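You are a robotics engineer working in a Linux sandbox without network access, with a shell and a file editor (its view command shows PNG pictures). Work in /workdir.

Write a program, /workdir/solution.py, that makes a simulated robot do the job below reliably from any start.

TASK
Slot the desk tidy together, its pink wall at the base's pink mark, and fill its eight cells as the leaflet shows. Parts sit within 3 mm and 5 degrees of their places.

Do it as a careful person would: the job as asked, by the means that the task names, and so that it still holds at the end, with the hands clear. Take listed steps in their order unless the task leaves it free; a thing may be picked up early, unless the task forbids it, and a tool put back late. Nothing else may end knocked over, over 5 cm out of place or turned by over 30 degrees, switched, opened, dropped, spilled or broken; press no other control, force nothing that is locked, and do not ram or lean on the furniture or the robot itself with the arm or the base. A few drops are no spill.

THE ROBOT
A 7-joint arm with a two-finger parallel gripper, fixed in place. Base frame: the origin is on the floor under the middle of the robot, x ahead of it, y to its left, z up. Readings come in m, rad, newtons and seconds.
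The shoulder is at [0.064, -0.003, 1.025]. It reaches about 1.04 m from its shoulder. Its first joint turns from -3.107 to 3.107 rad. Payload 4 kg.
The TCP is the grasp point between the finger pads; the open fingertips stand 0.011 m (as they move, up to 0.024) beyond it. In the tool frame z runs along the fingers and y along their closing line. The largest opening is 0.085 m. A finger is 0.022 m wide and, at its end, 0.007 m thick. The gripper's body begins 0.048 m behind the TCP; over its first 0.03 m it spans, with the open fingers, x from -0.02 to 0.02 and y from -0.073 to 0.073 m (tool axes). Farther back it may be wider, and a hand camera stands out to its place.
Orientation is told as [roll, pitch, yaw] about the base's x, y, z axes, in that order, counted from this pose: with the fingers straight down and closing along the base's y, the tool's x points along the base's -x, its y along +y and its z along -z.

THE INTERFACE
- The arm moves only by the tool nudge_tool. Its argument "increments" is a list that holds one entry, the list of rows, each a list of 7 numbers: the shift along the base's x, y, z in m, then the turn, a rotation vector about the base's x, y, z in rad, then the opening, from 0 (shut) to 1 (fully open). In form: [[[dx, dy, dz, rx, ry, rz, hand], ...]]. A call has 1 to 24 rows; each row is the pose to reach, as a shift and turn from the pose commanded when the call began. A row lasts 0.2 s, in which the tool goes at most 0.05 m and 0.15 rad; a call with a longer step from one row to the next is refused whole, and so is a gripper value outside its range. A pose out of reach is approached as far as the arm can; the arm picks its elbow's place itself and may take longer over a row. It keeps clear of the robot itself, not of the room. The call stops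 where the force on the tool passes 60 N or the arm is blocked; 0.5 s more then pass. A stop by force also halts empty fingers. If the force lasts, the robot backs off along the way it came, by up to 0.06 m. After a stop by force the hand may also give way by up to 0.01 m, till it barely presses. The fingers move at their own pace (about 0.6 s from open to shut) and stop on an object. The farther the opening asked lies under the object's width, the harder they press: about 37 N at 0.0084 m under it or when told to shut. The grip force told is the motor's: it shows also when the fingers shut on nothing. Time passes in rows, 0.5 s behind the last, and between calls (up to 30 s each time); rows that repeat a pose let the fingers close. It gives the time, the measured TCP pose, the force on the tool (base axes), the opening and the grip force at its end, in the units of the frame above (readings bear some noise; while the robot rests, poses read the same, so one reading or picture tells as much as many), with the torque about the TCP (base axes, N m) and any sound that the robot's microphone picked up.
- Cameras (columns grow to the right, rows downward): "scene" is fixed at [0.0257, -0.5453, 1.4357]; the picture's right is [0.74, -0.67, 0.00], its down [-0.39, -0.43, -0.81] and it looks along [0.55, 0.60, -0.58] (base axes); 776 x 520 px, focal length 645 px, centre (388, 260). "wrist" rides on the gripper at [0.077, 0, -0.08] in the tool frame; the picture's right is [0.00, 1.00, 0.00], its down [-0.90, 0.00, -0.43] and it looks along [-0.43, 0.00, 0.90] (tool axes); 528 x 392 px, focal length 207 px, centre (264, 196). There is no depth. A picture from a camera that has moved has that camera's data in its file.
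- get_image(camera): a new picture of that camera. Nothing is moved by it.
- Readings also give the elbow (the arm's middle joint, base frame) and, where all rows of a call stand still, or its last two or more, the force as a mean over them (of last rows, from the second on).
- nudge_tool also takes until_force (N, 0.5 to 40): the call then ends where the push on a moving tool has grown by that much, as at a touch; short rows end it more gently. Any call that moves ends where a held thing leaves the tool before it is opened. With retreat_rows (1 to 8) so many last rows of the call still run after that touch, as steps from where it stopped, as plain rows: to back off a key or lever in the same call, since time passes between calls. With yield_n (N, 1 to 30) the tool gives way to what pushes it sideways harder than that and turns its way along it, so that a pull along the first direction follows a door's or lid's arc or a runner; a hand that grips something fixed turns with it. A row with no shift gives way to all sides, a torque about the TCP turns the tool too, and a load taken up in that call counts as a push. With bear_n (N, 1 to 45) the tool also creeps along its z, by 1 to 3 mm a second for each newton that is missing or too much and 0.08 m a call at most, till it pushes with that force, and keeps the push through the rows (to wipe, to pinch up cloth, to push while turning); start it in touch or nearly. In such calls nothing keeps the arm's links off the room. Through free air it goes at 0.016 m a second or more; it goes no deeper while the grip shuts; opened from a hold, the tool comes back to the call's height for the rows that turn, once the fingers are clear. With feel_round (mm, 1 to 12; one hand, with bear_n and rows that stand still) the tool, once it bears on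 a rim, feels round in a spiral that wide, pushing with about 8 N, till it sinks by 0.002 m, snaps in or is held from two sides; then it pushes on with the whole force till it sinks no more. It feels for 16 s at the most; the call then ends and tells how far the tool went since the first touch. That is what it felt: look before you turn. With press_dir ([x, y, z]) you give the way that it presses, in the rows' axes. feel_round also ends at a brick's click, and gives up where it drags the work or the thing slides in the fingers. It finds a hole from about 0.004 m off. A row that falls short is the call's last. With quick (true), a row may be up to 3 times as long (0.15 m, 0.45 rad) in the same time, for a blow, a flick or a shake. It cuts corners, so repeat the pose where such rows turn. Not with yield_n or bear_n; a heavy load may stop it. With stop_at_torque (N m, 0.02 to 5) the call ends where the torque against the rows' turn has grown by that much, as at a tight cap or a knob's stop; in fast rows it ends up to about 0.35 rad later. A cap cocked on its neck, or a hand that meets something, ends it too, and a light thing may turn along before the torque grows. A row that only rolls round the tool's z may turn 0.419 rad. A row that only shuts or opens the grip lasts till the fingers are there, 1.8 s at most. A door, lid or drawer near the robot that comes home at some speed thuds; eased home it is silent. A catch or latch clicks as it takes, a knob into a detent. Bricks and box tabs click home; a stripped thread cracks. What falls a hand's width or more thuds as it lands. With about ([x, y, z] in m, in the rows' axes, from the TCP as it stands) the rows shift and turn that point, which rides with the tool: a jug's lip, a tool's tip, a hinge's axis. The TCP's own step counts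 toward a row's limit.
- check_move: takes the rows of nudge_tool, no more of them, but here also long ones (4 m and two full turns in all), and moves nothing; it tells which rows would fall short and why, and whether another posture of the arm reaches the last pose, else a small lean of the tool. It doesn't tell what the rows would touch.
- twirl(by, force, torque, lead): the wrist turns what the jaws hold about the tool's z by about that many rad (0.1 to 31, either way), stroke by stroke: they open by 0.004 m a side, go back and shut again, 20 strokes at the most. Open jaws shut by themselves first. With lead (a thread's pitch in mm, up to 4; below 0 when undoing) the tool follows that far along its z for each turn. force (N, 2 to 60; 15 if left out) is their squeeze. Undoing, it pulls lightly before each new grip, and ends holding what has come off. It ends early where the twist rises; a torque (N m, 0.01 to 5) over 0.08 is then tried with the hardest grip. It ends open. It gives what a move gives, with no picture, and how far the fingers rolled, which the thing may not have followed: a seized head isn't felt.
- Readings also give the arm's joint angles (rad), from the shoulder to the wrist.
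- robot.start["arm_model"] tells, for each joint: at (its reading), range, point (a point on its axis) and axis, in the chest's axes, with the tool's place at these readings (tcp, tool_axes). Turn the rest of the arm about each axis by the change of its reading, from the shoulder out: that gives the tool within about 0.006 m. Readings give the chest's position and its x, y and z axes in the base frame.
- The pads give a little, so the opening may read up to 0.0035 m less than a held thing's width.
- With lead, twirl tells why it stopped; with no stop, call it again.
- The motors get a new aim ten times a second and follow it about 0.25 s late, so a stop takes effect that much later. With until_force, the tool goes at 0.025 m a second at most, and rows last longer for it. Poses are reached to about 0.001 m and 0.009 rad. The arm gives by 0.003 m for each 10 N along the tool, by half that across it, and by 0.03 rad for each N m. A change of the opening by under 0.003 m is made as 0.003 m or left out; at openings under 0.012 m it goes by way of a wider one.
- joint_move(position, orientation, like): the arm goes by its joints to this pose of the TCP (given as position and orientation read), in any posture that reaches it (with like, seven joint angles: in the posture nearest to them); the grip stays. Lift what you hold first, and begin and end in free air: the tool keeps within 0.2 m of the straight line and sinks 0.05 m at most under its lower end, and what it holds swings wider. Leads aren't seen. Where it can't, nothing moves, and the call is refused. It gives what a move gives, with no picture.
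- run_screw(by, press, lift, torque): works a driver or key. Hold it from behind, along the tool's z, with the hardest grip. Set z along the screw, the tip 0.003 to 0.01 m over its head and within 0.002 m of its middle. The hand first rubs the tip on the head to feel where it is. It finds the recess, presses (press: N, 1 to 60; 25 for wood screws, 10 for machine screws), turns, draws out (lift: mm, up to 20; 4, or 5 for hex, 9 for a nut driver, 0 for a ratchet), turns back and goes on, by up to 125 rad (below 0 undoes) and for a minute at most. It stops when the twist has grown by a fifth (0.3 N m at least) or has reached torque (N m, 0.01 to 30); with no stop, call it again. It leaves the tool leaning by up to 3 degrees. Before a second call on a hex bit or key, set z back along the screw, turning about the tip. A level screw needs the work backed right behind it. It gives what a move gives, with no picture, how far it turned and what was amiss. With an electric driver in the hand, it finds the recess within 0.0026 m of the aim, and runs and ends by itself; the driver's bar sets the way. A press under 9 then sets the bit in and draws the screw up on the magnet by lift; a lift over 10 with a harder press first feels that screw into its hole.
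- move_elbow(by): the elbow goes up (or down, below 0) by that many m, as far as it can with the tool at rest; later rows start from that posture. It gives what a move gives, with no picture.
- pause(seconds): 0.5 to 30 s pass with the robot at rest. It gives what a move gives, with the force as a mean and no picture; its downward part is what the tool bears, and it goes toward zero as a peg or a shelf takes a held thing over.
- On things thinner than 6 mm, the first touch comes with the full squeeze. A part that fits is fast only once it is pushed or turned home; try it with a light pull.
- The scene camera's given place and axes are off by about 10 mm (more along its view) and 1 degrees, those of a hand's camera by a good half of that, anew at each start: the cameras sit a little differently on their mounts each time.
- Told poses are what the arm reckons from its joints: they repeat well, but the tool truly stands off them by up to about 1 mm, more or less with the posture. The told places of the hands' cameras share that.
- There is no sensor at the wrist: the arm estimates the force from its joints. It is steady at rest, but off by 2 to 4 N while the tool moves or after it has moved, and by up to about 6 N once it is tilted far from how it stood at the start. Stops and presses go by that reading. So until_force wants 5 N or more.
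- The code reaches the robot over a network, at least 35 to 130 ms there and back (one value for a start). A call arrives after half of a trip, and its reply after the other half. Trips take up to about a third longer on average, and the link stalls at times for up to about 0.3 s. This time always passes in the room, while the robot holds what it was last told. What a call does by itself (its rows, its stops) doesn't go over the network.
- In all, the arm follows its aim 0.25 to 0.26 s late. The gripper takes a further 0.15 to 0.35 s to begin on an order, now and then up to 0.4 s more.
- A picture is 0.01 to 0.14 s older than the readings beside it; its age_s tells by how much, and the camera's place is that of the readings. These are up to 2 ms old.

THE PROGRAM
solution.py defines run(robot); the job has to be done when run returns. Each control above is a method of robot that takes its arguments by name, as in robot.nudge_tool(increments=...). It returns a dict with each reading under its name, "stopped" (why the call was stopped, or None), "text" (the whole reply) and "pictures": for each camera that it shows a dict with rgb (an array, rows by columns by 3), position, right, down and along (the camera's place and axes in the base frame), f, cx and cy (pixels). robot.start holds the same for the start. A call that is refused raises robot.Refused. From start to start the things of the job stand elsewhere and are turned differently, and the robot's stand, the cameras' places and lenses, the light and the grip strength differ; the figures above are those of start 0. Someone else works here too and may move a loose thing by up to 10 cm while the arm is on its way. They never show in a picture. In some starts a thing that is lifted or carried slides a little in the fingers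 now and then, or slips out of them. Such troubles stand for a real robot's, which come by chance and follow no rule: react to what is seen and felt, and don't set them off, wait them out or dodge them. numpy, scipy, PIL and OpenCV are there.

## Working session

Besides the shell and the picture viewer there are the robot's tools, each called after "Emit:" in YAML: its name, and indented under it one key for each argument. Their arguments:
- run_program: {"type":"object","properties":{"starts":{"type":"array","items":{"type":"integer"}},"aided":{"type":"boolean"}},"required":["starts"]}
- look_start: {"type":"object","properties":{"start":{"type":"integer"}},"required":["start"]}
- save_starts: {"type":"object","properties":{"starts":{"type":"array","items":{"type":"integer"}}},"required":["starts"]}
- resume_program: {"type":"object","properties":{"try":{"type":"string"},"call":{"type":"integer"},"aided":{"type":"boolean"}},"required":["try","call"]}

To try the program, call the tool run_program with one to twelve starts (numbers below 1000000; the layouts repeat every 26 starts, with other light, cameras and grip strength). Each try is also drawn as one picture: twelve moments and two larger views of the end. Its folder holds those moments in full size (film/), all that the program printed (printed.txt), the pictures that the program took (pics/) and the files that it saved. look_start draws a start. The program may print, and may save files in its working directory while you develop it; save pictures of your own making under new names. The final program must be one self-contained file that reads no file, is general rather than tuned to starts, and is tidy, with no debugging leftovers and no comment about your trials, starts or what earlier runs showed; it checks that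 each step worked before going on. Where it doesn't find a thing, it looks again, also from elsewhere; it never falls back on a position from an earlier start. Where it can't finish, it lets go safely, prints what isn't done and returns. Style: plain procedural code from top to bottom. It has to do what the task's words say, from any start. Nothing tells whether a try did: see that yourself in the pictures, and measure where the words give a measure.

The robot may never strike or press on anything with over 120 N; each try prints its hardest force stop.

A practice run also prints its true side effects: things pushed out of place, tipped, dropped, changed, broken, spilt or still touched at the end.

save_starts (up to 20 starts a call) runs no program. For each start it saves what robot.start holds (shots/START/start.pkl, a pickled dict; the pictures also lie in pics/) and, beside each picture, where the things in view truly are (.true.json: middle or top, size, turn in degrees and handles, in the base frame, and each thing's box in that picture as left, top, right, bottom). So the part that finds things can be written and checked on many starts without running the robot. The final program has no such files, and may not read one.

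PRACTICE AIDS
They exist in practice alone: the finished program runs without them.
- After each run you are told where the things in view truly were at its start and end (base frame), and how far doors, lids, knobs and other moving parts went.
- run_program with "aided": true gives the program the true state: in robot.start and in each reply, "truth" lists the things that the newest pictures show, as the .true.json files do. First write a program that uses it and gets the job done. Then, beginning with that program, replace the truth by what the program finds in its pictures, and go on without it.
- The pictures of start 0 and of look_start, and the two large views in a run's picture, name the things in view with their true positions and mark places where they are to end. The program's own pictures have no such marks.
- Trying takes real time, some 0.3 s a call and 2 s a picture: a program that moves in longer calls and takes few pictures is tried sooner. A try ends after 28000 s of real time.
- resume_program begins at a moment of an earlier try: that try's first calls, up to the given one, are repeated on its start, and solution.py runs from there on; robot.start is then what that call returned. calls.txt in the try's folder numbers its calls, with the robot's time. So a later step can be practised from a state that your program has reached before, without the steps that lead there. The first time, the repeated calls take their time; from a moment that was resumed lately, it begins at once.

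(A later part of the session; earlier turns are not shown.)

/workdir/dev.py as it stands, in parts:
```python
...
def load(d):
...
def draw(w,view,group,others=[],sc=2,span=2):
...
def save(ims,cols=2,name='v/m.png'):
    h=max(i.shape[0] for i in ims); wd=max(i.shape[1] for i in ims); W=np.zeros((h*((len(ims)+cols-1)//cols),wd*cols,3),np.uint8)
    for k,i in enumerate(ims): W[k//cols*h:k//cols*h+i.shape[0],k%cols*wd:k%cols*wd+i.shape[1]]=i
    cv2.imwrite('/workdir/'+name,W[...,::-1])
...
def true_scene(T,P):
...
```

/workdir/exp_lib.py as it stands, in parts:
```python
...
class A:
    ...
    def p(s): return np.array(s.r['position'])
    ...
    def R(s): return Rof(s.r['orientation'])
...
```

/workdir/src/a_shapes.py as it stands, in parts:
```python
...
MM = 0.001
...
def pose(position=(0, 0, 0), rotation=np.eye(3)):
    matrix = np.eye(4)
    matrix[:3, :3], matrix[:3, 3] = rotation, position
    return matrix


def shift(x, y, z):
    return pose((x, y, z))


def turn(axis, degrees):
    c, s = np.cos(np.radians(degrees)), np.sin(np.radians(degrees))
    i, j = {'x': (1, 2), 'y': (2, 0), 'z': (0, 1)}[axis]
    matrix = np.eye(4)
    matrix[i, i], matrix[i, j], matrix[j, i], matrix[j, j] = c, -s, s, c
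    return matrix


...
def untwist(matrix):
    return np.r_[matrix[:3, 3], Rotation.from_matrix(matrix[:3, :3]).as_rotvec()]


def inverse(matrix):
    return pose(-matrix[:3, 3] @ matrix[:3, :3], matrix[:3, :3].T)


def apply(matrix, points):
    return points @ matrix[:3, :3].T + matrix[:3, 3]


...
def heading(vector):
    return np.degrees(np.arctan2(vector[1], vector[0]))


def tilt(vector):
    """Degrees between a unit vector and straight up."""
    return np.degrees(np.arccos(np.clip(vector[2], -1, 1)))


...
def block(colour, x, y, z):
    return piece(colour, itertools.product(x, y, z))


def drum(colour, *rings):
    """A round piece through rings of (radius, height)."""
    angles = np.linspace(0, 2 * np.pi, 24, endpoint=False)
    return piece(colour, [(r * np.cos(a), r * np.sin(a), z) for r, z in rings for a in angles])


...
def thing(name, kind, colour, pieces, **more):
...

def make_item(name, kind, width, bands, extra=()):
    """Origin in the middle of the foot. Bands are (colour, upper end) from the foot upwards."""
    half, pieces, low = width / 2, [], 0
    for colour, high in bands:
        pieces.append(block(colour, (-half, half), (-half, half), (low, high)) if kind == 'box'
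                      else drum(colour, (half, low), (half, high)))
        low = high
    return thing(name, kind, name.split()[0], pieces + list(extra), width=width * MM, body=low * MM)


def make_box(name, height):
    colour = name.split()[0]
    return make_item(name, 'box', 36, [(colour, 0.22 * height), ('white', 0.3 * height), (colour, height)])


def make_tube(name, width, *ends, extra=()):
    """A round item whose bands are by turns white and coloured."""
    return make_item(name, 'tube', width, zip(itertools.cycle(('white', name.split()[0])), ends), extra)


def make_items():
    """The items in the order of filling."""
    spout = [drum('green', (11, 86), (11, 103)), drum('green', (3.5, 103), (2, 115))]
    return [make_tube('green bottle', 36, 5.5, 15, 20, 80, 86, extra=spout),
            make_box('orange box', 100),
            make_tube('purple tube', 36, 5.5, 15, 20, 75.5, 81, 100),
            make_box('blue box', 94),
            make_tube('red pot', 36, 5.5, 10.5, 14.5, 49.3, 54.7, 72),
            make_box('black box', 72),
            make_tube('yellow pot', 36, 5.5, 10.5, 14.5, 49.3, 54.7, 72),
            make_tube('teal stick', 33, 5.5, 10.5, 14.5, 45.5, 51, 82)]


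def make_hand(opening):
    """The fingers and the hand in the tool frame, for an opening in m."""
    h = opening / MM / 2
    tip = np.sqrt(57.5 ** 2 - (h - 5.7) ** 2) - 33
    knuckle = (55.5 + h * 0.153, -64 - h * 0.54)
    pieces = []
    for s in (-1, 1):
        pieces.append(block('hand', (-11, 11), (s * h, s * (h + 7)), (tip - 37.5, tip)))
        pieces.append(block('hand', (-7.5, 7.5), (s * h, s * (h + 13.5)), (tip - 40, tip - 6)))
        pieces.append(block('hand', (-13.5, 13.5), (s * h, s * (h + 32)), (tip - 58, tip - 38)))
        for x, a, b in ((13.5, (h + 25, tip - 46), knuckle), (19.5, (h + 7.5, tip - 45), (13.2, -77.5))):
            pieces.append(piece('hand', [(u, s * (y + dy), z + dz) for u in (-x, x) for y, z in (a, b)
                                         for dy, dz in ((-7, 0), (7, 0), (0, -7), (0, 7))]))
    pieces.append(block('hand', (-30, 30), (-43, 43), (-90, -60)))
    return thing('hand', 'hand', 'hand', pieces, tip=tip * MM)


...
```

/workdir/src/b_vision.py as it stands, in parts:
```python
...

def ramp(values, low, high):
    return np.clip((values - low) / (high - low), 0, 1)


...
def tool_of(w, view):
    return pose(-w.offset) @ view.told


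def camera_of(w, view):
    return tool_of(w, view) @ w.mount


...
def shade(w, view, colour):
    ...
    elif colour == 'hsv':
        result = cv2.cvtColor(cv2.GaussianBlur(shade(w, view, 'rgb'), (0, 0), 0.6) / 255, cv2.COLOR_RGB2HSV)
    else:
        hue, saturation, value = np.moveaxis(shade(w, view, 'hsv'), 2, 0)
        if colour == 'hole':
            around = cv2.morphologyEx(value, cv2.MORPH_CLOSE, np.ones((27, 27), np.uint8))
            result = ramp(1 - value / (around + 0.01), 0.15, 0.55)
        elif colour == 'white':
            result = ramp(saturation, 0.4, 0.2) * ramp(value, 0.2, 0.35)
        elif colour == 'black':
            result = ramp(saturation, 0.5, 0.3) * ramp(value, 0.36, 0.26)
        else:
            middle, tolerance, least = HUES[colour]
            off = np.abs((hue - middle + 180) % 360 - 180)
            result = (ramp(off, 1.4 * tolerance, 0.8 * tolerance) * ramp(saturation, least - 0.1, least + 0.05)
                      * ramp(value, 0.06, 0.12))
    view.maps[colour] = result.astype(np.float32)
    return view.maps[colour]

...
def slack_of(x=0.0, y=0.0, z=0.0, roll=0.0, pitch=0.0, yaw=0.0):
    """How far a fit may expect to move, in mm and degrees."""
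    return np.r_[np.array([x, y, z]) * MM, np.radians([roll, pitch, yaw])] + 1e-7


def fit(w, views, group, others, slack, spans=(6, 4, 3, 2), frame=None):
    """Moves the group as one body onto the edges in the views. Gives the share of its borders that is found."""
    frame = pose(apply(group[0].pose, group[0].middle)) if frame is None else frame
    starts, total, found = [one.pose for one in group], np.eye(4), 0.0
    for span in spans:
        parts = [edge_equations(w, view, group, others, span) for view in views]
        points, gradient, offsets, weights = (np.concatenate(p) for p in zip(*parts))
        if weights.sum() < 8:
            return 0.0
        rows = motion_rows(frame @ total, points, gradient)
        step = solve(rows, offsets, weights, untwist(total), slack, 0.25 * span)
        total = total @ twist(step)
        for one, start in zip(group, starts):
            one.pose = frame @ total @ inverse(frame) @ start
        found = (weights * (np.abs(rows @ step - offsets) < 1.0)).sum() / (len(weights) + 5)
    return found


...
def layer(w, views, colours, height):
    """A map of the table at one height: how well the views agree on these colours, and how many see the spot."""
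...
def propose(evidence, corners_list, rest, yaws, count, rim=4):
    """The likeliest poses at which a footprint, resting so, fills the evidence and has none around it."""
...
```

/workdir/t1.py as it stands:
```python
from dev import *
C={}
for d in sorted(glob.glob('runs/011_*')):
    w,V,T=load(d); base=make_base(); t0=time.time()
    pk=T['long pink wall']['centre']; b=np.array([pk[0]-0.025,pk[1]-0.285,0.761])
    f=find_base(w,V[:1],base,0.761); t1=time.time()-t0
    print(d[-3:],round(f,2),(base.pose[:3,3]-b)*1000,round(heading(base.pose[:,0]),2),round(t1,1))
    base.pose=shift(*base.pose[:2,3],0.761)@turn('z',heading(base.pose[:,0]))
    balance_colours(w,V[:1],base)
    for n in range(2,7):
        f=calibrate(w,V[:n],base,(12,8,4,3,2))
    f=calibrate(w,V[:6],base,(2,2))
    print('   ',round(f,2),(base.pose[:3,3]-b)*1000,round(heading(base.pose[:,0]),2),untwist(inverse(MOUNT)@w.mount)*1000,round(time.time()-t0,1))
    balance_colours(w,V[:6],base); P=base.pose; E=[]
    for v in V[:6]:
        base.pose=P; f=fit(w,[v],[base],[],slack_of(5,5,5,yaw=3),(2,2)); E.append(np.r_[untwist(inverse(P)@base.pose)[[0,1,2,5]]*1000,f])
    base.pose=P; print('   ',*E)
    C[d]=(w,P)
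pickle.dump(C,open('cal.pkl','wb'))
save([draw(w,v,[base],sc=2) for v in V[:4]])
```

View /workdir/v/m.png

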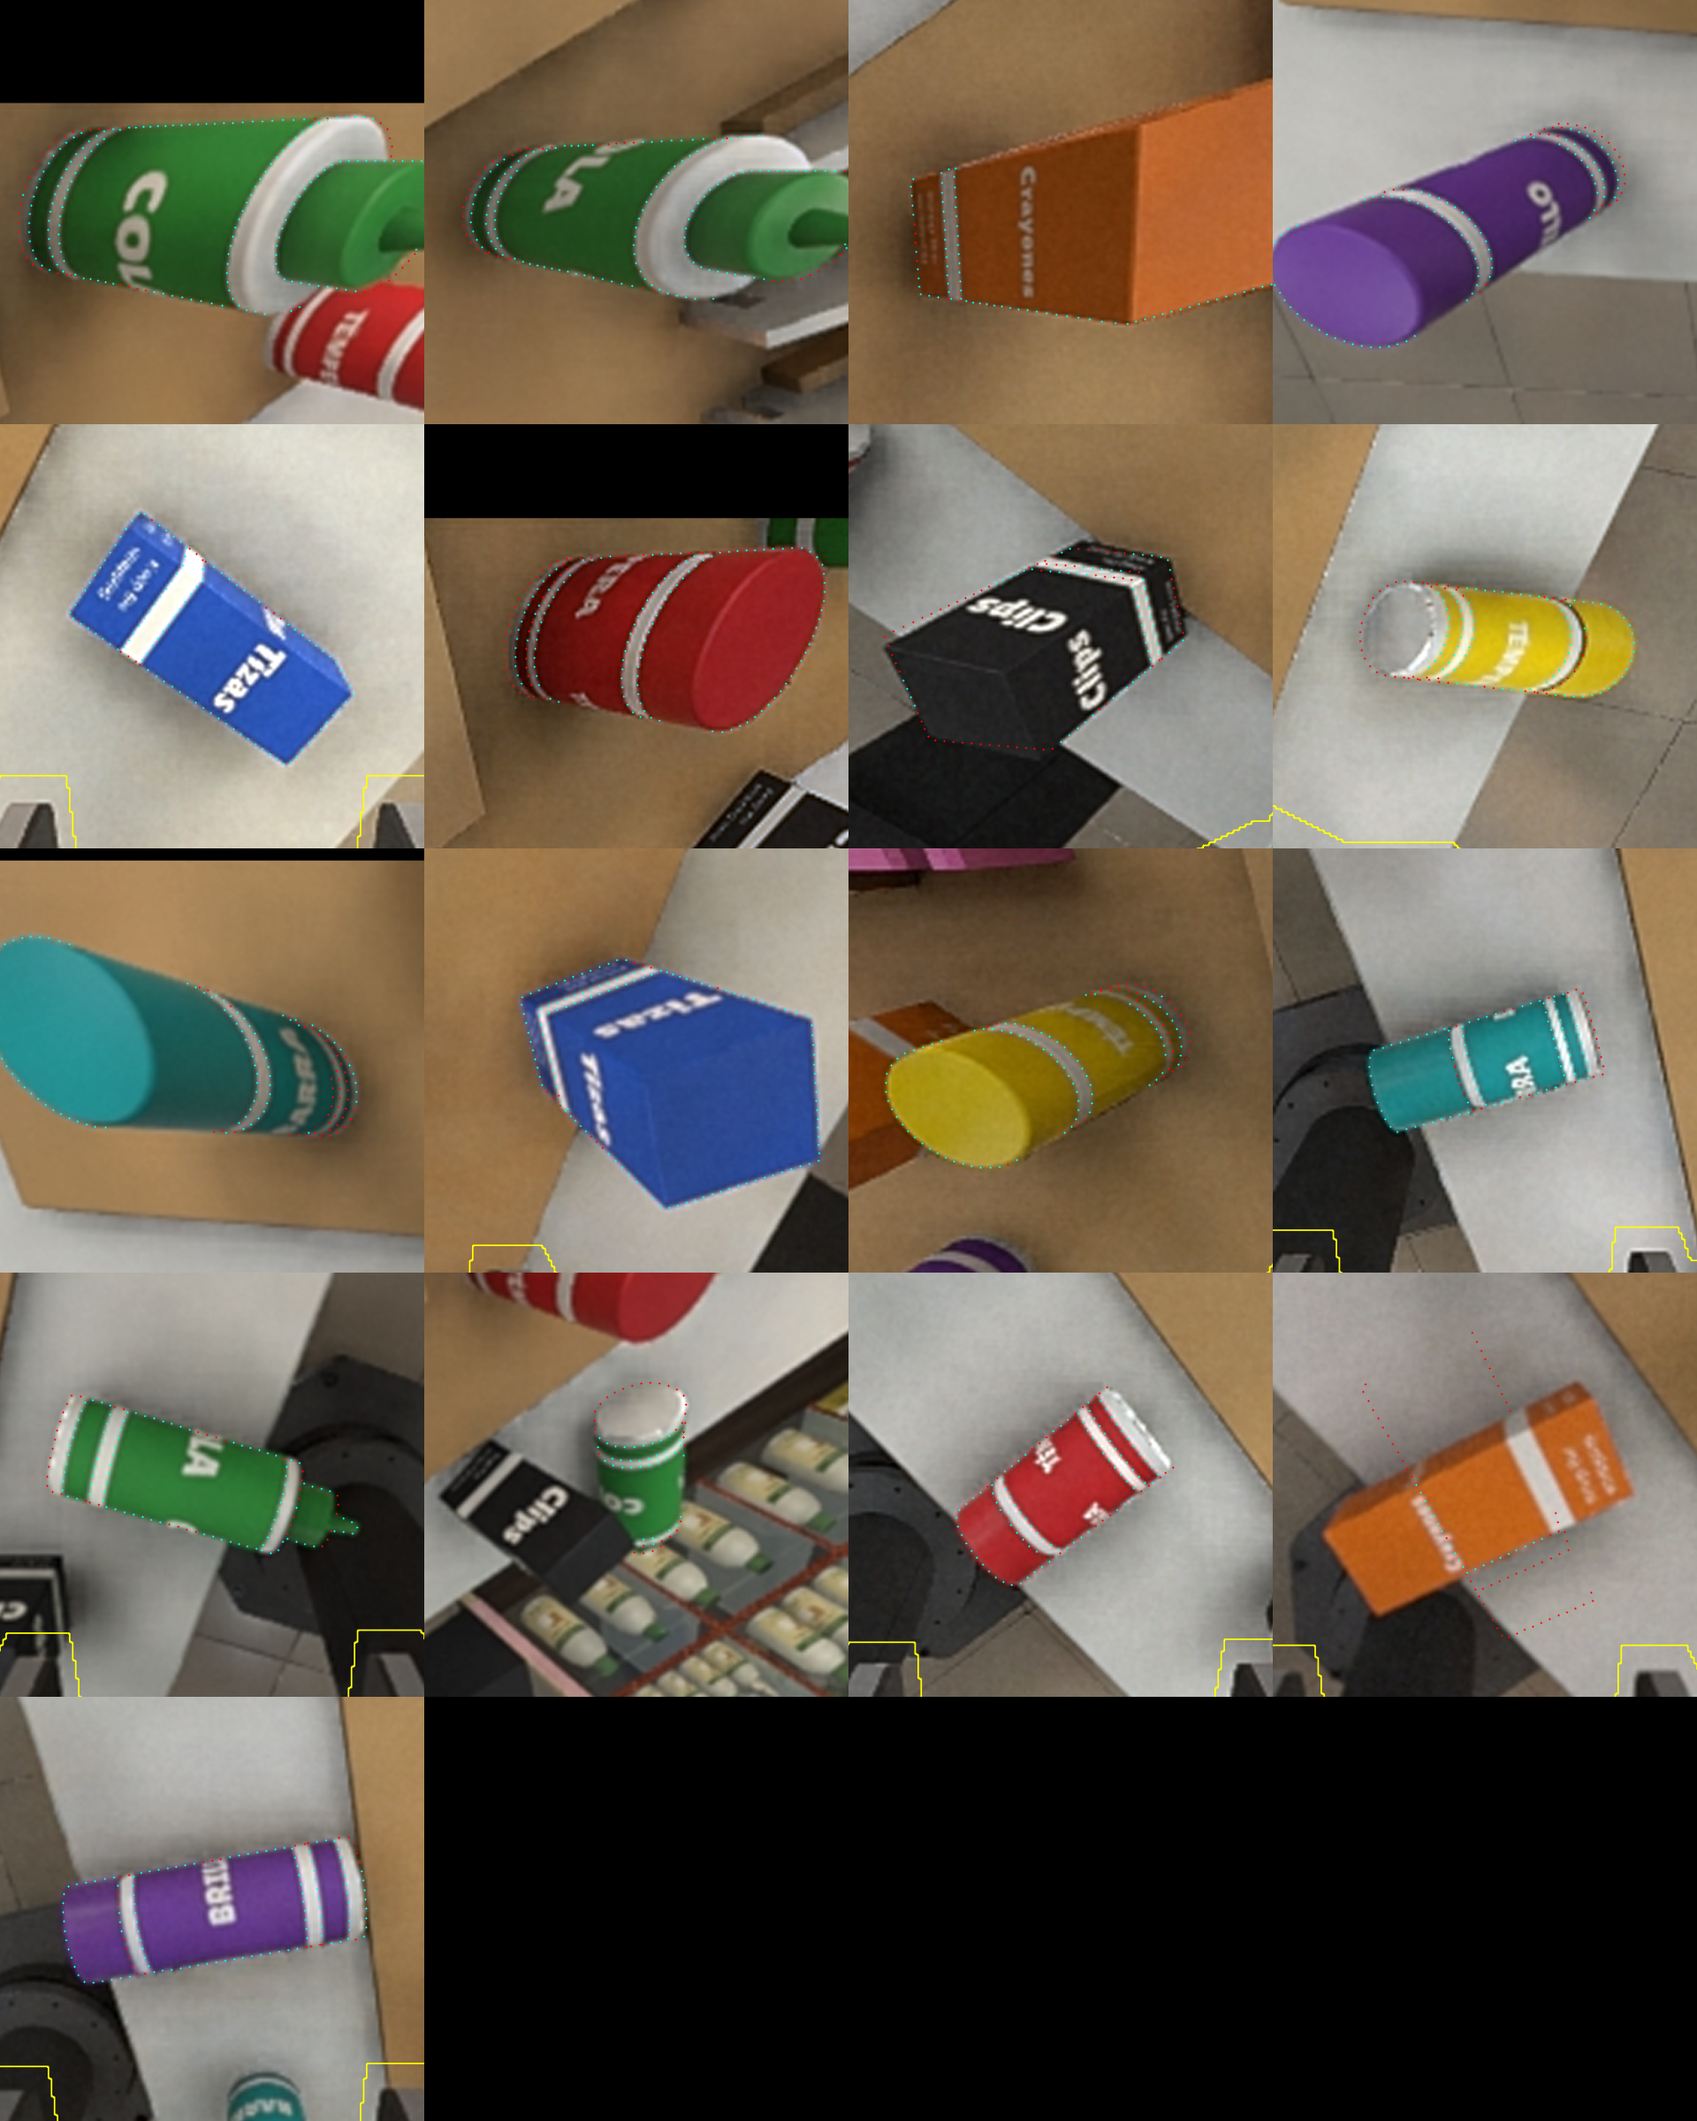

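```bash
cd /workdir && python3 - <<'E'
s=open('src/a_shapes.py').read()
a=s.index('def make_item('); b=s.index('def make_hand')
s=s[:a]+'''def make_box(name, height):
    """Origin in the middle of the foot, as for all items."""
    colour = name.split()[0]
    ends = (0, 0.22 * height, 0.3 * height, height)
    pieces = [block(c, (-18, 18), (-18, 18), z) for c, z in zip((colour, 'white', colour), zip(ends, ends[1:]))]
    return thing(name, 'box', colour, pieces, width=36 * MM, body=height * MM)


def make_tube(name, width, ends, spout=()):
    """A round item whose bands are by turns white and coloured; the last one is a little wider."""
    colour, r = name.split()[0], width / 2
    pieces = [drum('white', (r - 2, 0), (r - 0.5, 2), (r - 0.5, ends[0]))]
    for band, low, high in zip(itertools.cycle((colour, 'white')), ends, ends[1:]):
        radius = r if high == ends[-1] else r - 0.4
        pieces.append(drum(band, (radius, low), (radius, high)))
    pieces += [drum(colour, *rings) for rings in spout]
    return thing(name, 'tube', colour, pieces, width=width * MM, body=ends[-1] * MM)


def make_items():
    return [make_tube('green bottle', 36, (5.5, 15, 20, 80, 85), [((10.5, 85), (10.5, 102)), ((3.5, 102), (2, 115))]),
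            make_box('orange box', 100),
            make_tube('purple tube', 36, (5.5, 15, 20, 75.5, 81, 100)),
            make_box('blue box', 94),
            make_tube('red pot', 36, (5.5, 10.5, 14.5, 49.3, 54.7, 72)),
            make_box('black box', 72),
            make_tube('yellow pot', 36, (5.5, 10.5, 14.5, 49.3, 54.7, 72)),
            make_tube('teal stick', 33, (5.5, 10.5, 14.5, 45.5, 51, 82))]


'''+s[b:]
open('src/a_shapes.py','w').write(s)
s=open('src/b_vision.py').read()
a=s.index('HUES ='); b=s.index('def ramp')
s=s[:a]+'''HUES = {'red': (1, 9, 0.55), 'orange': (22, 6.5, 0.68), 'wood': (33, 6, 0.35), 'yellow': (48, 10, 0.62),
        'green': (118, 26, 0.35), 'teal': (175, 22, 0.35), 'blue': (224, 18, 0.4), 'purple': (278, 22, 0.35),
        'pink': (336, 15, 0.3)}


'''+s[b:]
s=s.replace("ramp(saturation, 0.4, 0.2) * ramp(value, 0.2, 0.35)","ramp(saturation, 0.38, 0.18) * ramp(value, 0.2, 0.35)")
s=s.replace("ramp(saturation, 0.5, 0.3) * ramp(value, 0.36, 0.26)","ramp(saturation, 0.42, 0.25) * ramp(value, 0.33, 0.22)")
s=s.replace("(len(weights) + 5)","(len(weights) + 15)")
s+='''

def guesses(w, views, one, count):
    """Poses in which the thing might stand or lie on the table."""
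    corners, floor = [p.corners for p in one.pieces], w.table + 3 * MM
    if one.kind in ('long', 'cross'):
        foot = w.mat - one.corners[:, 2].min()
        evidence = layer(w, views, [one.colour], foot + min(one.top - 4 * MM, 0.034))[0]
        found = propose(evidence, corners, shift(0, 0, foot), range(0, 180, 3), count)
        return found + [p @ turn('z', 180) for p in found if one.kind == 'cross']
    low, high = (layer(w, views, [one.colour], floor + z)[0] for z in (0.012, one.body - 0.008))
    standing = propose(np.minimum(low, high), corners, shift(0, 0, floor),
                       range(0, 90, 15) if one.kind == 'box' else [0], count)
    lying = propose(layer(w, views, [one.colour], floor + one.width / 2)[0], corners,
                    shift(-one.top / 2, 0, floor + one.width / 2) @ turn('y', 90), range(0, 180, 10), count)
    return standing + lying + [p @ shift(0, 0, one.top) @ turn('x', 180) for p in lying]


def settle(w, views, one, others):
    """Fits a thing that rests on the table. Boxes may lean on the mat's edge."""
    fit(w, views, [one], others, slack_of(10, 10, 3, 0.3, 0.3, 15), (8, 5, 3))
    lean = 5 if one.kind == 'box' else 0.3
    return fit(w, views, [one], others, slack_of(5, 5, 3, lean, lean, 5), (4, 3, 2) if one.kind == 'box' else (2,))


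def search(w, views, one, others, count=3):
    """The poses at which the thing may be, with the share of its borders found, the best first."""
    results = []
    for one.pose in guesses(w, views, one, count):
        results.append((settle(w, views, one, others), one.pose))
    return sorted(results, key=lambda r: -r[0])
'''
open('src/b_vision.py','w').write(s)
E
cat > t4.py <<'E'
from dev import *
C=pickle.load(open('cal.pkl','rb')); ims=[]
for d in sorted(glob.glob('runs/011_*')):
    _,V,T=load(d); w,P=C[d]; S=true_scene(T,P); w.table=0.74; w.mat=0.746
    U=[V[0]]+V[6:11]; known=[S[0]]; t0=time.time(); line=[]
    for o in S[1:5]+S[9:]:
        tp=o.pose; R=search(w,U,o,known,8 if o.kind=='cross' else 3)
        if o.kind=='cross':
            print('   cross',[(round(f,2),(p[:2,3]*1000).round(1).tolist(),round(heading(p[:,0]))) for f,p in R[:7]]); o.pose=tp; known+=S[4:9]; continue
        if not R: line.append((o.name,'NONE')); continue
        o.pose=R[0][1]; known.append(o)
        e=(apply(o.pose,o.middle)-apply(tp,o.middle))*1000
        nxt=[f for f,p in R[1:] if np.linalg.norm(apply(p,o.middle)-apply(o.pose,o.middle))>0.006 or p[:3,2]@o.pose[:3,2]<0.9]
        line.append(f"{o.name[:8]}{'L' if getattr(o,'lying',0) else ''} {R[0][0]:.2f}/{max(nxt,default=0):.2f} e{np.abs(e).max():.1f} t{tilt(o.pose[:3,2]):.0f}")
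    print(d[-3:],round(time.time()-t0),' | '.join(map(str,line)))
E
python3 t4.py
```

```text
   cross [(np.float64(0.68), [712.3, -125.7], 0), (np.float64(0.63), [712.1, -176.3], 0), (np.float64(0.61), [711.4, -74.3], 0), (np.float64(0.59), [711.7, -23.9], 0), (np.float64(0.5), [712.2, -125.4], 178), (np.float64(0.47), [199.0, -607.8], 179), (np.float64(0.46), [712.4, -74.3], -178)]
104 12 pink wal 0.58/0.15 e2.4 t1 | yellow w 0.65/0.09 e2.4 t0 | teal wal 0.64/0.30 e1.5 t0 | green bo 0.59/0.10 e0.6 t0 | orange b 0.57/0.15 e1.3 t0 | purple t 0.64/0.15 e1.8 t0 | blue boxL 0.67/0.54 e1.6 t91 | red pot 0.47/0.13 e0.7 t0 | black bo 0.54/0.22 e1.6 t3 | yellow pL 0.47/0.25 e0.8 t90 | teal sti 0.53/0.31 e1.2 t0
   cross [(np.float64(0.57), [711.5, -223.8], 0), (np.float64(0.55), [711.8, -173.2], 0), (np.float64(0.53), [712.1, -274.2], 0), (np.float64(0.43), [711.5, -273.0], 179), (np.float64(0.4), [711.6, -224.2], 178), (np.float64(0.34), [712.5, -173.5], -178), (np.float64(0.13), [925.3, 217.6], 132)]
105 12 pink wal 0.48/0.14 e4.2 t0 | yellow w 0.68/0.05 e7.0 t0 | teal wal 0.70/0.23 e1.5 t0 | green bo 0.51/0.13 e1.0 t0 | orange b 0.64/0.12 e2.1 t0 | purple t 0.50/0.09 e1.7 t1 | blue box 0.57/0.21 e4.1 t1 | red pot 0.50/0.14 e0.6 t0 | black bo 0.56/0.22 e1.1 t2 | yellow p 0.40/0.23 e0.8 t90 | teal sti 0.49/0.19 e3.0 t0
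   cross [(np.float64(0.68), [609.9, -125.8], 0), (np.float64(0.62), [609.9, -75.6], 0), (np.float64(0.41), [610.4, -76.3], -178), (np.float64(0.38), [610.2, -125.9], 178), (np.float64(0.34), [195.1, -611.7], 179), (np.float64(0.31), [194.7, -611.2], -1), (0.0, [586.0, 780.0], 6)]
108 12 pink wal 0.67/0.11 e0.5 t0 | yellow w 0.74/0.08 e0.2 t0 | teal wal 0.73/0.18 e0.8 t0 | green bo 0.70/0.12 e0.7 t0 | orange b 0.74/0.14 e0.7 t1 | purple t 0.57/0.22 e1.4 t0 | blue box 0.68/0.18 e1.9 t1 | red pot 0.41/0.12 e1.7 t0 | black bo 0.64/0.11 e0.7 t1 | yellow pL 0.13/0.12 e316.7 t0 | teal stiL 0.51/0.41 e1.5 t90
   cross [(np.float64(0.61), [609.8, -224.7], 0), (np.float64(0.59), [609.9, -275.0], 0), (np.float64(0.4), [610.4, -275.6], 178), (np.float64(0.4), [609.9, -224.2], -179), (np.float64(0.23), [825.1, 116.6], -67), (np.float64(0.21), [825.4, 115.9], 113), (np.float64(0.15), [813.2, 140.8], 98)]
109 11 pink wal 0.75/0.14 e0.4 t0 | yellow w 0.84/0.00 e0.3 t0 | teal wal 0.75/0.02 e0.7 t0 | green boL 0.60/0.37 e0.4 t90 | orange b 0.69/0.15 e0.8 t0 | purple t 0.52/0.17 e1.5 t0 | blue box 0.73/0.16 e0.6 t1 | red pot 0.39/0.09 e0.7 t0 | black bo 0.65/0.10 e0.4 t1 | yellow p 0.41/0.11 e0.9 t0 | teal sti 0.62/0.20 e2.2 t1
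   cross [(np.float64(0.68), [711.5, -125.3], 0), (np.float64(0.64), [711.0, -74.4], 0), (np.float64(0.61), [711.1, -24.2], 0), (np.float64(0.5), [711.5, -125.2], 178), (np.float64(0.46), [711.6, -74.2], -179), (np.float64(0.37), [756.2, -74.4], 0), (np.float64(0.36), [711.3, -23.4], -179)]
112 12 pink wal 0.66/0.12 e0.9 t0 | yellow w 0.65/0.00 e1.8 t0 | teal wal 0.66/0.00 e1.1 t0 | green bo 0.73/0.11 e0.5 t0 | orange b 0.68/0.11 e1.1 t1 | purple t 0.61/0.23 e1.0 t0 | blue box 0.75/0.25 e1.1 t1 | red potL 0.58/0.27 e0.7 t90 | black bo 0.76/0.17 e0.9 t10 | yellow p 0.46/0.18 e1.0 t0 | teal sti 0.60/0.29 e1.7 t0
   cross [(np.float64(0.68), [709.5, -225.7], 0), (np.float64(0.62), [709.7, -175.3], 0), (np.float64(0.4), [710.0, -225.7], 179), (np.float64(0.4), [709.9, -175.0], -179), (np.float64(0.26), [936.0, 143.6], -74), (np.float64(0.25), [936.7, 143.2], 106), (np.float64(0.06), [167.7, -217.9], -89)]
114 12 pink wal 0.71/0.13 e1.0 t0 | yellow w 0.57/0.04 e0.6 t1 | teal wal 0.67/0.37 e0.4 t0 | green bo 0.66/0.13 e0.8 t0 | orange b 0.73/0.20 e0.5 t1 | purple t 0.53/0.20 e0.6 t0 | blue box 0.55/0.24 e0.8 t1 | red pot 0.45/0.12 e0.7 t0 | black bo 0.59/0.19 e1.1 t11 | yellow p 0.46/0.18 e0.6 t0 | teal sti 0.51/0.24 e1.2 t0
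   cross [(np.float64(0.58), [660.2, -173.7], 0), (np.float64(0.56), [660.3, -224.1], 0), (np.float64(0.41), [660.2, -174.3], -178), (np.float64(0.37), [660.4, -224.3], 177), (0.0, [206.0, 812.0], 162), (0.0, [152.0, 774.0], 90), (0.0, [488.0, 718.0], 162)]
116 11 pink wal 0.68/0.09 e1.4 t0 | yellow w 0.69/0.00 e1.4 t0 | teal wal 0.61/0.31 e1.2 t0 | green bo 0.47/0.14 e1.0 t0 | orange bL 0.79/0.51 e0.9 t90 | purple t 0.54/0.20 e1.0 t0 | blue boxL 0.26/0.20 e32.0 t9 | red pot 0.44/0.12 e1.0 t0 | black bo 0.60/0.13 e1.4 t2 | yellow p 0.42/0.13 e0.8 t0 | teal sti 0.54/0.38 e1.0 t0
   cross [(np.float64(0.65), [660.1, -175.5], 0), (np.float64(0.63), [660.0, -125.3], 0), (np.float64(0.42), [660.2, -175.2], 178), (np.float64(0.37), [660.3, -125.4], -179), (0.0, [204.0, -628.0], 18), (0.0, [690.0, 670.0], 111), (0.0, [336.0, 828.0], 162)]
117 11 pink wal 0.64/0.15 e0.5 t0 | yellow w 0.59/0.00 e1.3 t0 | teal wal 0.59/0.37 e0.7 t0 | green bo 0.74/0.12 e0.4 t0 | orange b 0.73/0.13 e0.4 t1 | purple tL 0.70/0.48 e1.2 t90 | blue box 0.79/0.17 e0.7 t1 | red pot 0.49/0.12 e0.8 t0 | black bo 0.14/0.11 e274.7 t2 | yellow p 0.45/0.11 e0.7 t0 | teal sti 0.46/0.33 e1.1 t0
```

```bash
cd /workdir && cat > t5.py <<'E'
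from dev import *
C=pickle.load(open('cal.pkl','rb')); ims=[]
for d in ('runs/011_start105','runs/011_start104','runs/011_start108','runs/011_start116'):
    _,V,T=load(d); w,P=C[d]; S=true_scene(T,P)
    G=[s for s in S[1:] if not getattr(s,'lying',0)]; P0=[g.pose for g in G]
    for k,v in enumerate(V):
        cam=camera_of(w,v)
        for g,p in zip(G,P0): g.pose=p
        f=fit(w,[v],G,S[:1],slack_of(5,5,5,1,1,1),(6,4,3,2,2),frame=pose(cam[:3,3]))
        e=untwist(inverse(pose(cam[:3,3]))@G[0].pose@inverse(P0[0])@pose(cam[:3,3]))*1000
        if d[-3:] in('105','104'): print(d[-3:],k,tool_of(w,v)[:3,3],round(f,2),e)
    for g,p in zip(G,P0): g.pose=p
_,V,T=load('runs/011_start116'); w,P=C['runs/011_start116']; ims+=[draw(w,V[k],[],sc=1) for k in (0,9,10)]
_,V,T=load('runs/011_start117'); w,P=C['runs/011_start117']; ims+=[draw(w,V[k],[],sc=1) for k in (0,9,10)]
_,V,T=load('runs/011_start108'); w,P=C['runs/011_start108']; ims+=[draw(w,V[k],[],sc=1) for k in (0,6,7)]
save(ims,3)
E
python3 t5.py
```

```text
105 0 [0.52 0.1  1.08] 0.59 [-1.34  2.59 -0.31 -3.88 -2.01  6.64]
105 1 [0.59 0.06 0.9 ] 0.68 [-0.14  1.69 -0.42 -2.18  0.75  7.25]
105 2 [0.64 0.04 0.9 ] 0.64 [ 1.38  0.48 -0.06 -0.01  4.22  7.26]
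105 3 [0.6  0.08 0.9 ] 0.79 [ 0.28  1.3  -0.69  0.32  3.48  6.54]
105 4 [0.6  0.03 0.9 ] 0.66 [-0.6   2.87  0.16 -5.28 -1.65  7.62]
105 5 [0.64 0.08 0.9 ] 0.67 [-0.95  1.93  0.41 -3.26 -2.72  5.3 ]
105 6 [0.6  0.28 1.  ] 0.73 [-1.42  2.53 -0.78 -5.96 -2.11  6.85]
105 7 [0.47 0.38 1.02] 0.62 [-0.74  2.93 -1.57 -6.58 -1.76  7.47]
105 8 [0.49 0.08 1.04] 0.6 [-0.6   2.33 -0.54 -3.99 -0.85  6.88]
105 9 [ 0.47 -0.24  1.02] 0.59 [-1.02  1.92 -0.2  -2.56 -3.2   8.57]
105 10 [ 0.61 -0.18  1.  ] 0.61 [-0.06  2.12  0.23 -3.55  0.52  7.39]
105 11 [ 0.69 -0.22  0.9 ] 0.71 [ 0.32  2.26  0.4  -3.87  1.13  6.59]
105 12 [0.67 0.3  0.91] 0.56 [ -4.23   2.32  -0.52  -5.15 -13.17   6.56]
105 13 [ 0.51 -0.2   0.9 ] 0.65 [ 0.84  1.67 -0.61 -0.45  1.43  7.87]
105 14 [ 0.44 -0.09  0.9 ] 0.56 [-0.64  2.52 -0.81 -6.03  0.93  6.01]
105 15 [0.41 0.33 0.9 ] 0.5 [ 2.44  2.29 -0.67 -4.    8.82  4.75]
104 0 [0.52 0.1  1.08] 0.57 [-2.91  0.81 -0.04  0.25 -7.53  3.69]
104 1 [0.6  0.16 0.9 ] 0.72 [-1.04  1.75  0.23 -2.09 -3.52  3.58]
104 2 [0.64 0.14 0.9 ] 0.57 [-0.29  1.21 -0.77  1.06 -2.77  5.37]
104 3 [0.6  0.18 0.9 ] 0.73 [ 0.46  0.98 -0.74  0.93  5.67  3.44]
104 4 [0.6  0.13 0.9 ] 0.7 [-1.1   1.9   0.69 -1.72 -4.27  3.02]
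104 5 [0.63 0.18 0.9 ] 0.58 [ 0.35 -0.72  1.41  4.84 -3.46 -1.92]
104 6 [0.61 0.38 1.  ] 0.69 [-1.65  1.39  0.12 -1.83 -2.61  4.4 ]
104 7 [0.48 0.48 1.02] 0.54 [-0.91  1.49 -1.09 -3.07 -0.68  5.41]
104 8 [0.48 0.18 1.04] 0.64 [-2.16  1.91 -0.39 -2.01 -5.87  3.89]
104 9 [ 0.47 -0.14  1.02] 0.62 [-0.85 -0.62 -1.08  6.6  -2.57  1.84]
104 10 [ 0.61 -0.08  1.  ] 0.6 [-0.03  2.48  0.54 -8.35 -4.94  3.57]
104 11 [ 0.69 -0.13  0.9 ] 0.69 [-0.89  1.84  0.39 -2.73 -4.03  3.12]
104 12 [0.68 0.4  0.91] 0.7 [-2.02  0.46  0.01  0.27 -5.62  2.96]
104 13 [ 0.57 -0.34  0.9 ] 0.66 [ 0.04  1.65 -0.41  0.76 -4.05  7.29]
104 14 [0.41 0.33 0.9 ] 0.71 [-0.48  0.28  0.11  1.17 -3.2   8.8 ]
104 15 [0.62 0.37 0.9 ] 0.73 [-0.    0.71 -0.7   2.75  0.78  5.5 ]
```

View /workdir/v/m.png

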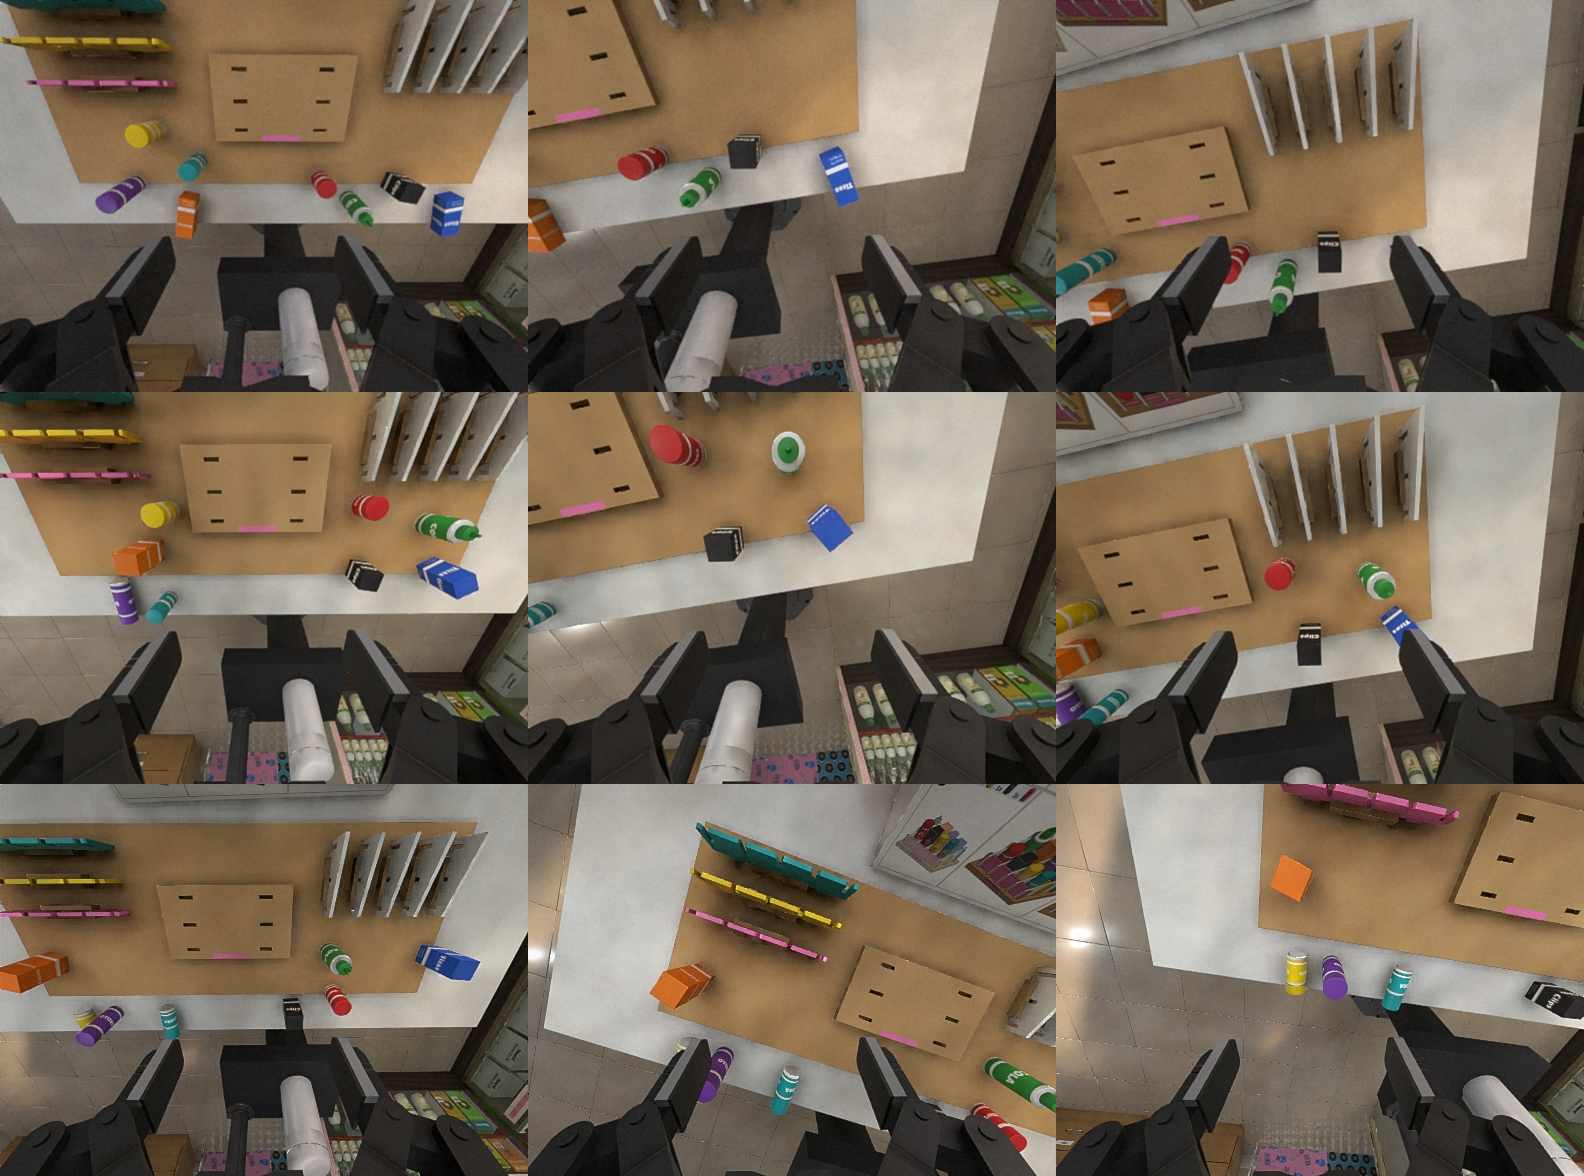

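```bash
cd /workdir && sed -i 's/f=calibrate(w,V\[:6\],base,(2,2))/balance_colours(w,V[:6],base); f=calibrate(w,V[:11],base,(4,3,2,2))/' t1.py && python3 t1.py | grep -v '^    \[' ; cat > t5.py <<'E'
from dev import *
C=pickle.load(open('cal.pkl','rb')); ims=[]
for d,nm in (('runs/011_start116','blue box'),('runs/011_start117','black box'),('runs/011_start108','yellow pot'),('runs/011_start116','cross wall 0')):
    _,V,T=load(d); w,P=C[d]; S=true_scene(T,P); w.table=0.74; w.mat=0.746; U=[V[0]]+V[6:11]
    o=[s for s in S if s.name==nm][0]; print(nm,apply(o.pose,o.middle)*1000)
    for g in guesses(w,U,o,4): print('   ',apply(g,o.middle)*1000,g[:3,2])
    e=layer(w,U,[o.colour],0.761 if o.kind!='cross' else 0.78)[0]; ims.append(np.dstack([e[::-1,::-1]*255]*3).astype(np.uint8))
save(ims,2)
E
python3 t5.py
```

```text
104 0.75 [ 7.84 -1.71  2.26] 0.39 1.2
    0.8 [-0.39  1.17  0.51] 0.07 [  0.15   4.96   4.64  -5.17 -10.41   0.67] 1.7
105 0.73 [-10.18   1.14  -5.7 ] -0.6 1.3
    0.83 [-0.52  0.67  0.42] 0.02 [  0.71  -4.1   -8.64   4.44   5.14 -10.15] 1.8
108 0.72 [-12.15   7.24   0.99] 0.42 1.3
    0.83 [-0.04 -0.76 -0.45] -0.09 [ 4.72 -8.67 -4.26  5.41  4.87 10.68] 2.0
109 0.71 [-1.89  4.57 -3.23] 0.41 1.3
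    0.83 [-0.28  0.11 -0.01] -0.02 [ 0.79  0.75 -2.02  4.73  6.91  8.89] 1.8
112 0.74 [4.19 0.61 5.72] 0.09 1.3
    0.84 [ 0.07  0.22 -0.12] 0.01 [-1.81  0.58  6.61 -1.79  3.88  4.27] 1.9
114 0.74 [-6.98 -0.49 -0.57] -0.53 1.2
    0.84 [0.06 0.08 0.22] 0.02 [-0.2  -2.15 -0.94 11.12  2.55 -6.93] 1.8
116 0.72 [4.18 8.39 3.45] -0.02 1.3
    0.82 [-0.38  0.99  0.08] 0.1 [3.92 2.61 6.11 0.43 9.29 0.8 ] 1.9
117 0.74 [7.95 1.2  6.77] 0.38 1.3
    0.83 [ 0.07 -0.39 -0.1 ] -0.07 [ 1.62  0.6   8.82 -8.75 -3.28  7.32] 1.9
blue box [ 357. -319.  758.]
    [ 392. -306.  790.] [0. 0. 1.]
    [ 348. -314.  790.] [0. 0. 1.]
    [ 330. -318.  761.] [0.64 0.77 0.  ]
    [ 394. -318.  761.] [0. 1. 0.]
    [ 394. -316.  761.] [0. 1. 0.]
    [ 394. -314.  761.] [0. 1. 0.]
    [ 330. -318.  761.] [-0.64 -0.77 -0.  ]
    [ 394. -318.  761.] [ 0. -1. -0.]
    [ 394. -316.  761.] [ 0. -1. -0.]
    [ 394. -314.  761.] [ 0. -1. -0.]
black box [439. -93. 782.]
    [168. 180. 779.] [0. 0. 1.]
    [168. -82. 779.] [0. 0. 1.]
    [ 168. -122.  779.] [0. 0. 1.]
    [434. -96. 779.] [0. 0. 1.]
    [ 168. -106.  761.] [0. 1. 0.]
    [168. 172. 761.] [0. 1. 0.]
    [168. -64. 761.] [0. 1. 0.]
    [168. 108. 761.] [0. 1. 0.]
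    [ 168. -106.  761.] [ 0. -1. -0.]
    [168. 172. 761.] [ 0. -1. -0.]
    [168. -64. 761.] [ 0. -1. -0.]
    [168. 108. 761.] [ 0. -1. -0.]
yellow pot [308. 505. 758.]
    [610. 374. 779.] [0. 0. 1.]
    [610. 466. 779.] [0. 0. 1.]
    [610. 444. 779.] [0. 0. 1.]
    [610. 418. 779.] [0. 0. 1.]
    [612. 368. 761.] [0.17 0.98 0.  ]
    [612. 438. 761.] [-0.17  0.98  0.  ]
    [612. 466. 761.] [0.17 0.98 0.  ]
    [616. 522. 761.] [0.34 0.94 0.  ]
    [612. 368. 761.] [-0.17 -0.98 -0.  ]
    [612. 438. 761.] [ 0.17 -0.98 -0.  ]
    [612. 466. 761.] [-0.17 -0.98 -0.  ]
    [616. 522. 761.] [-0.34 -0.94 -0.  ]
cross wall 0 [ 660.  -125.   779.5]
    [ 660.  -174.   779.5] [0. 0. 1.]
    [ 660.  -224.   779.5] [0. 0. 1.]
    [206.  810.  779.5] [0. 0. 1.]
    [152.  772.  779.5] [0. 0. 1.]
    [ 660.  -174.   779.5] [0. 0. 1.]
    [ 660.  -224.   779.5] [0. 0. 1.]
    [206.  810.  779.5] [0. 0. 1.]
    [152.  772.  779.5] [0. 0. 1.]
```

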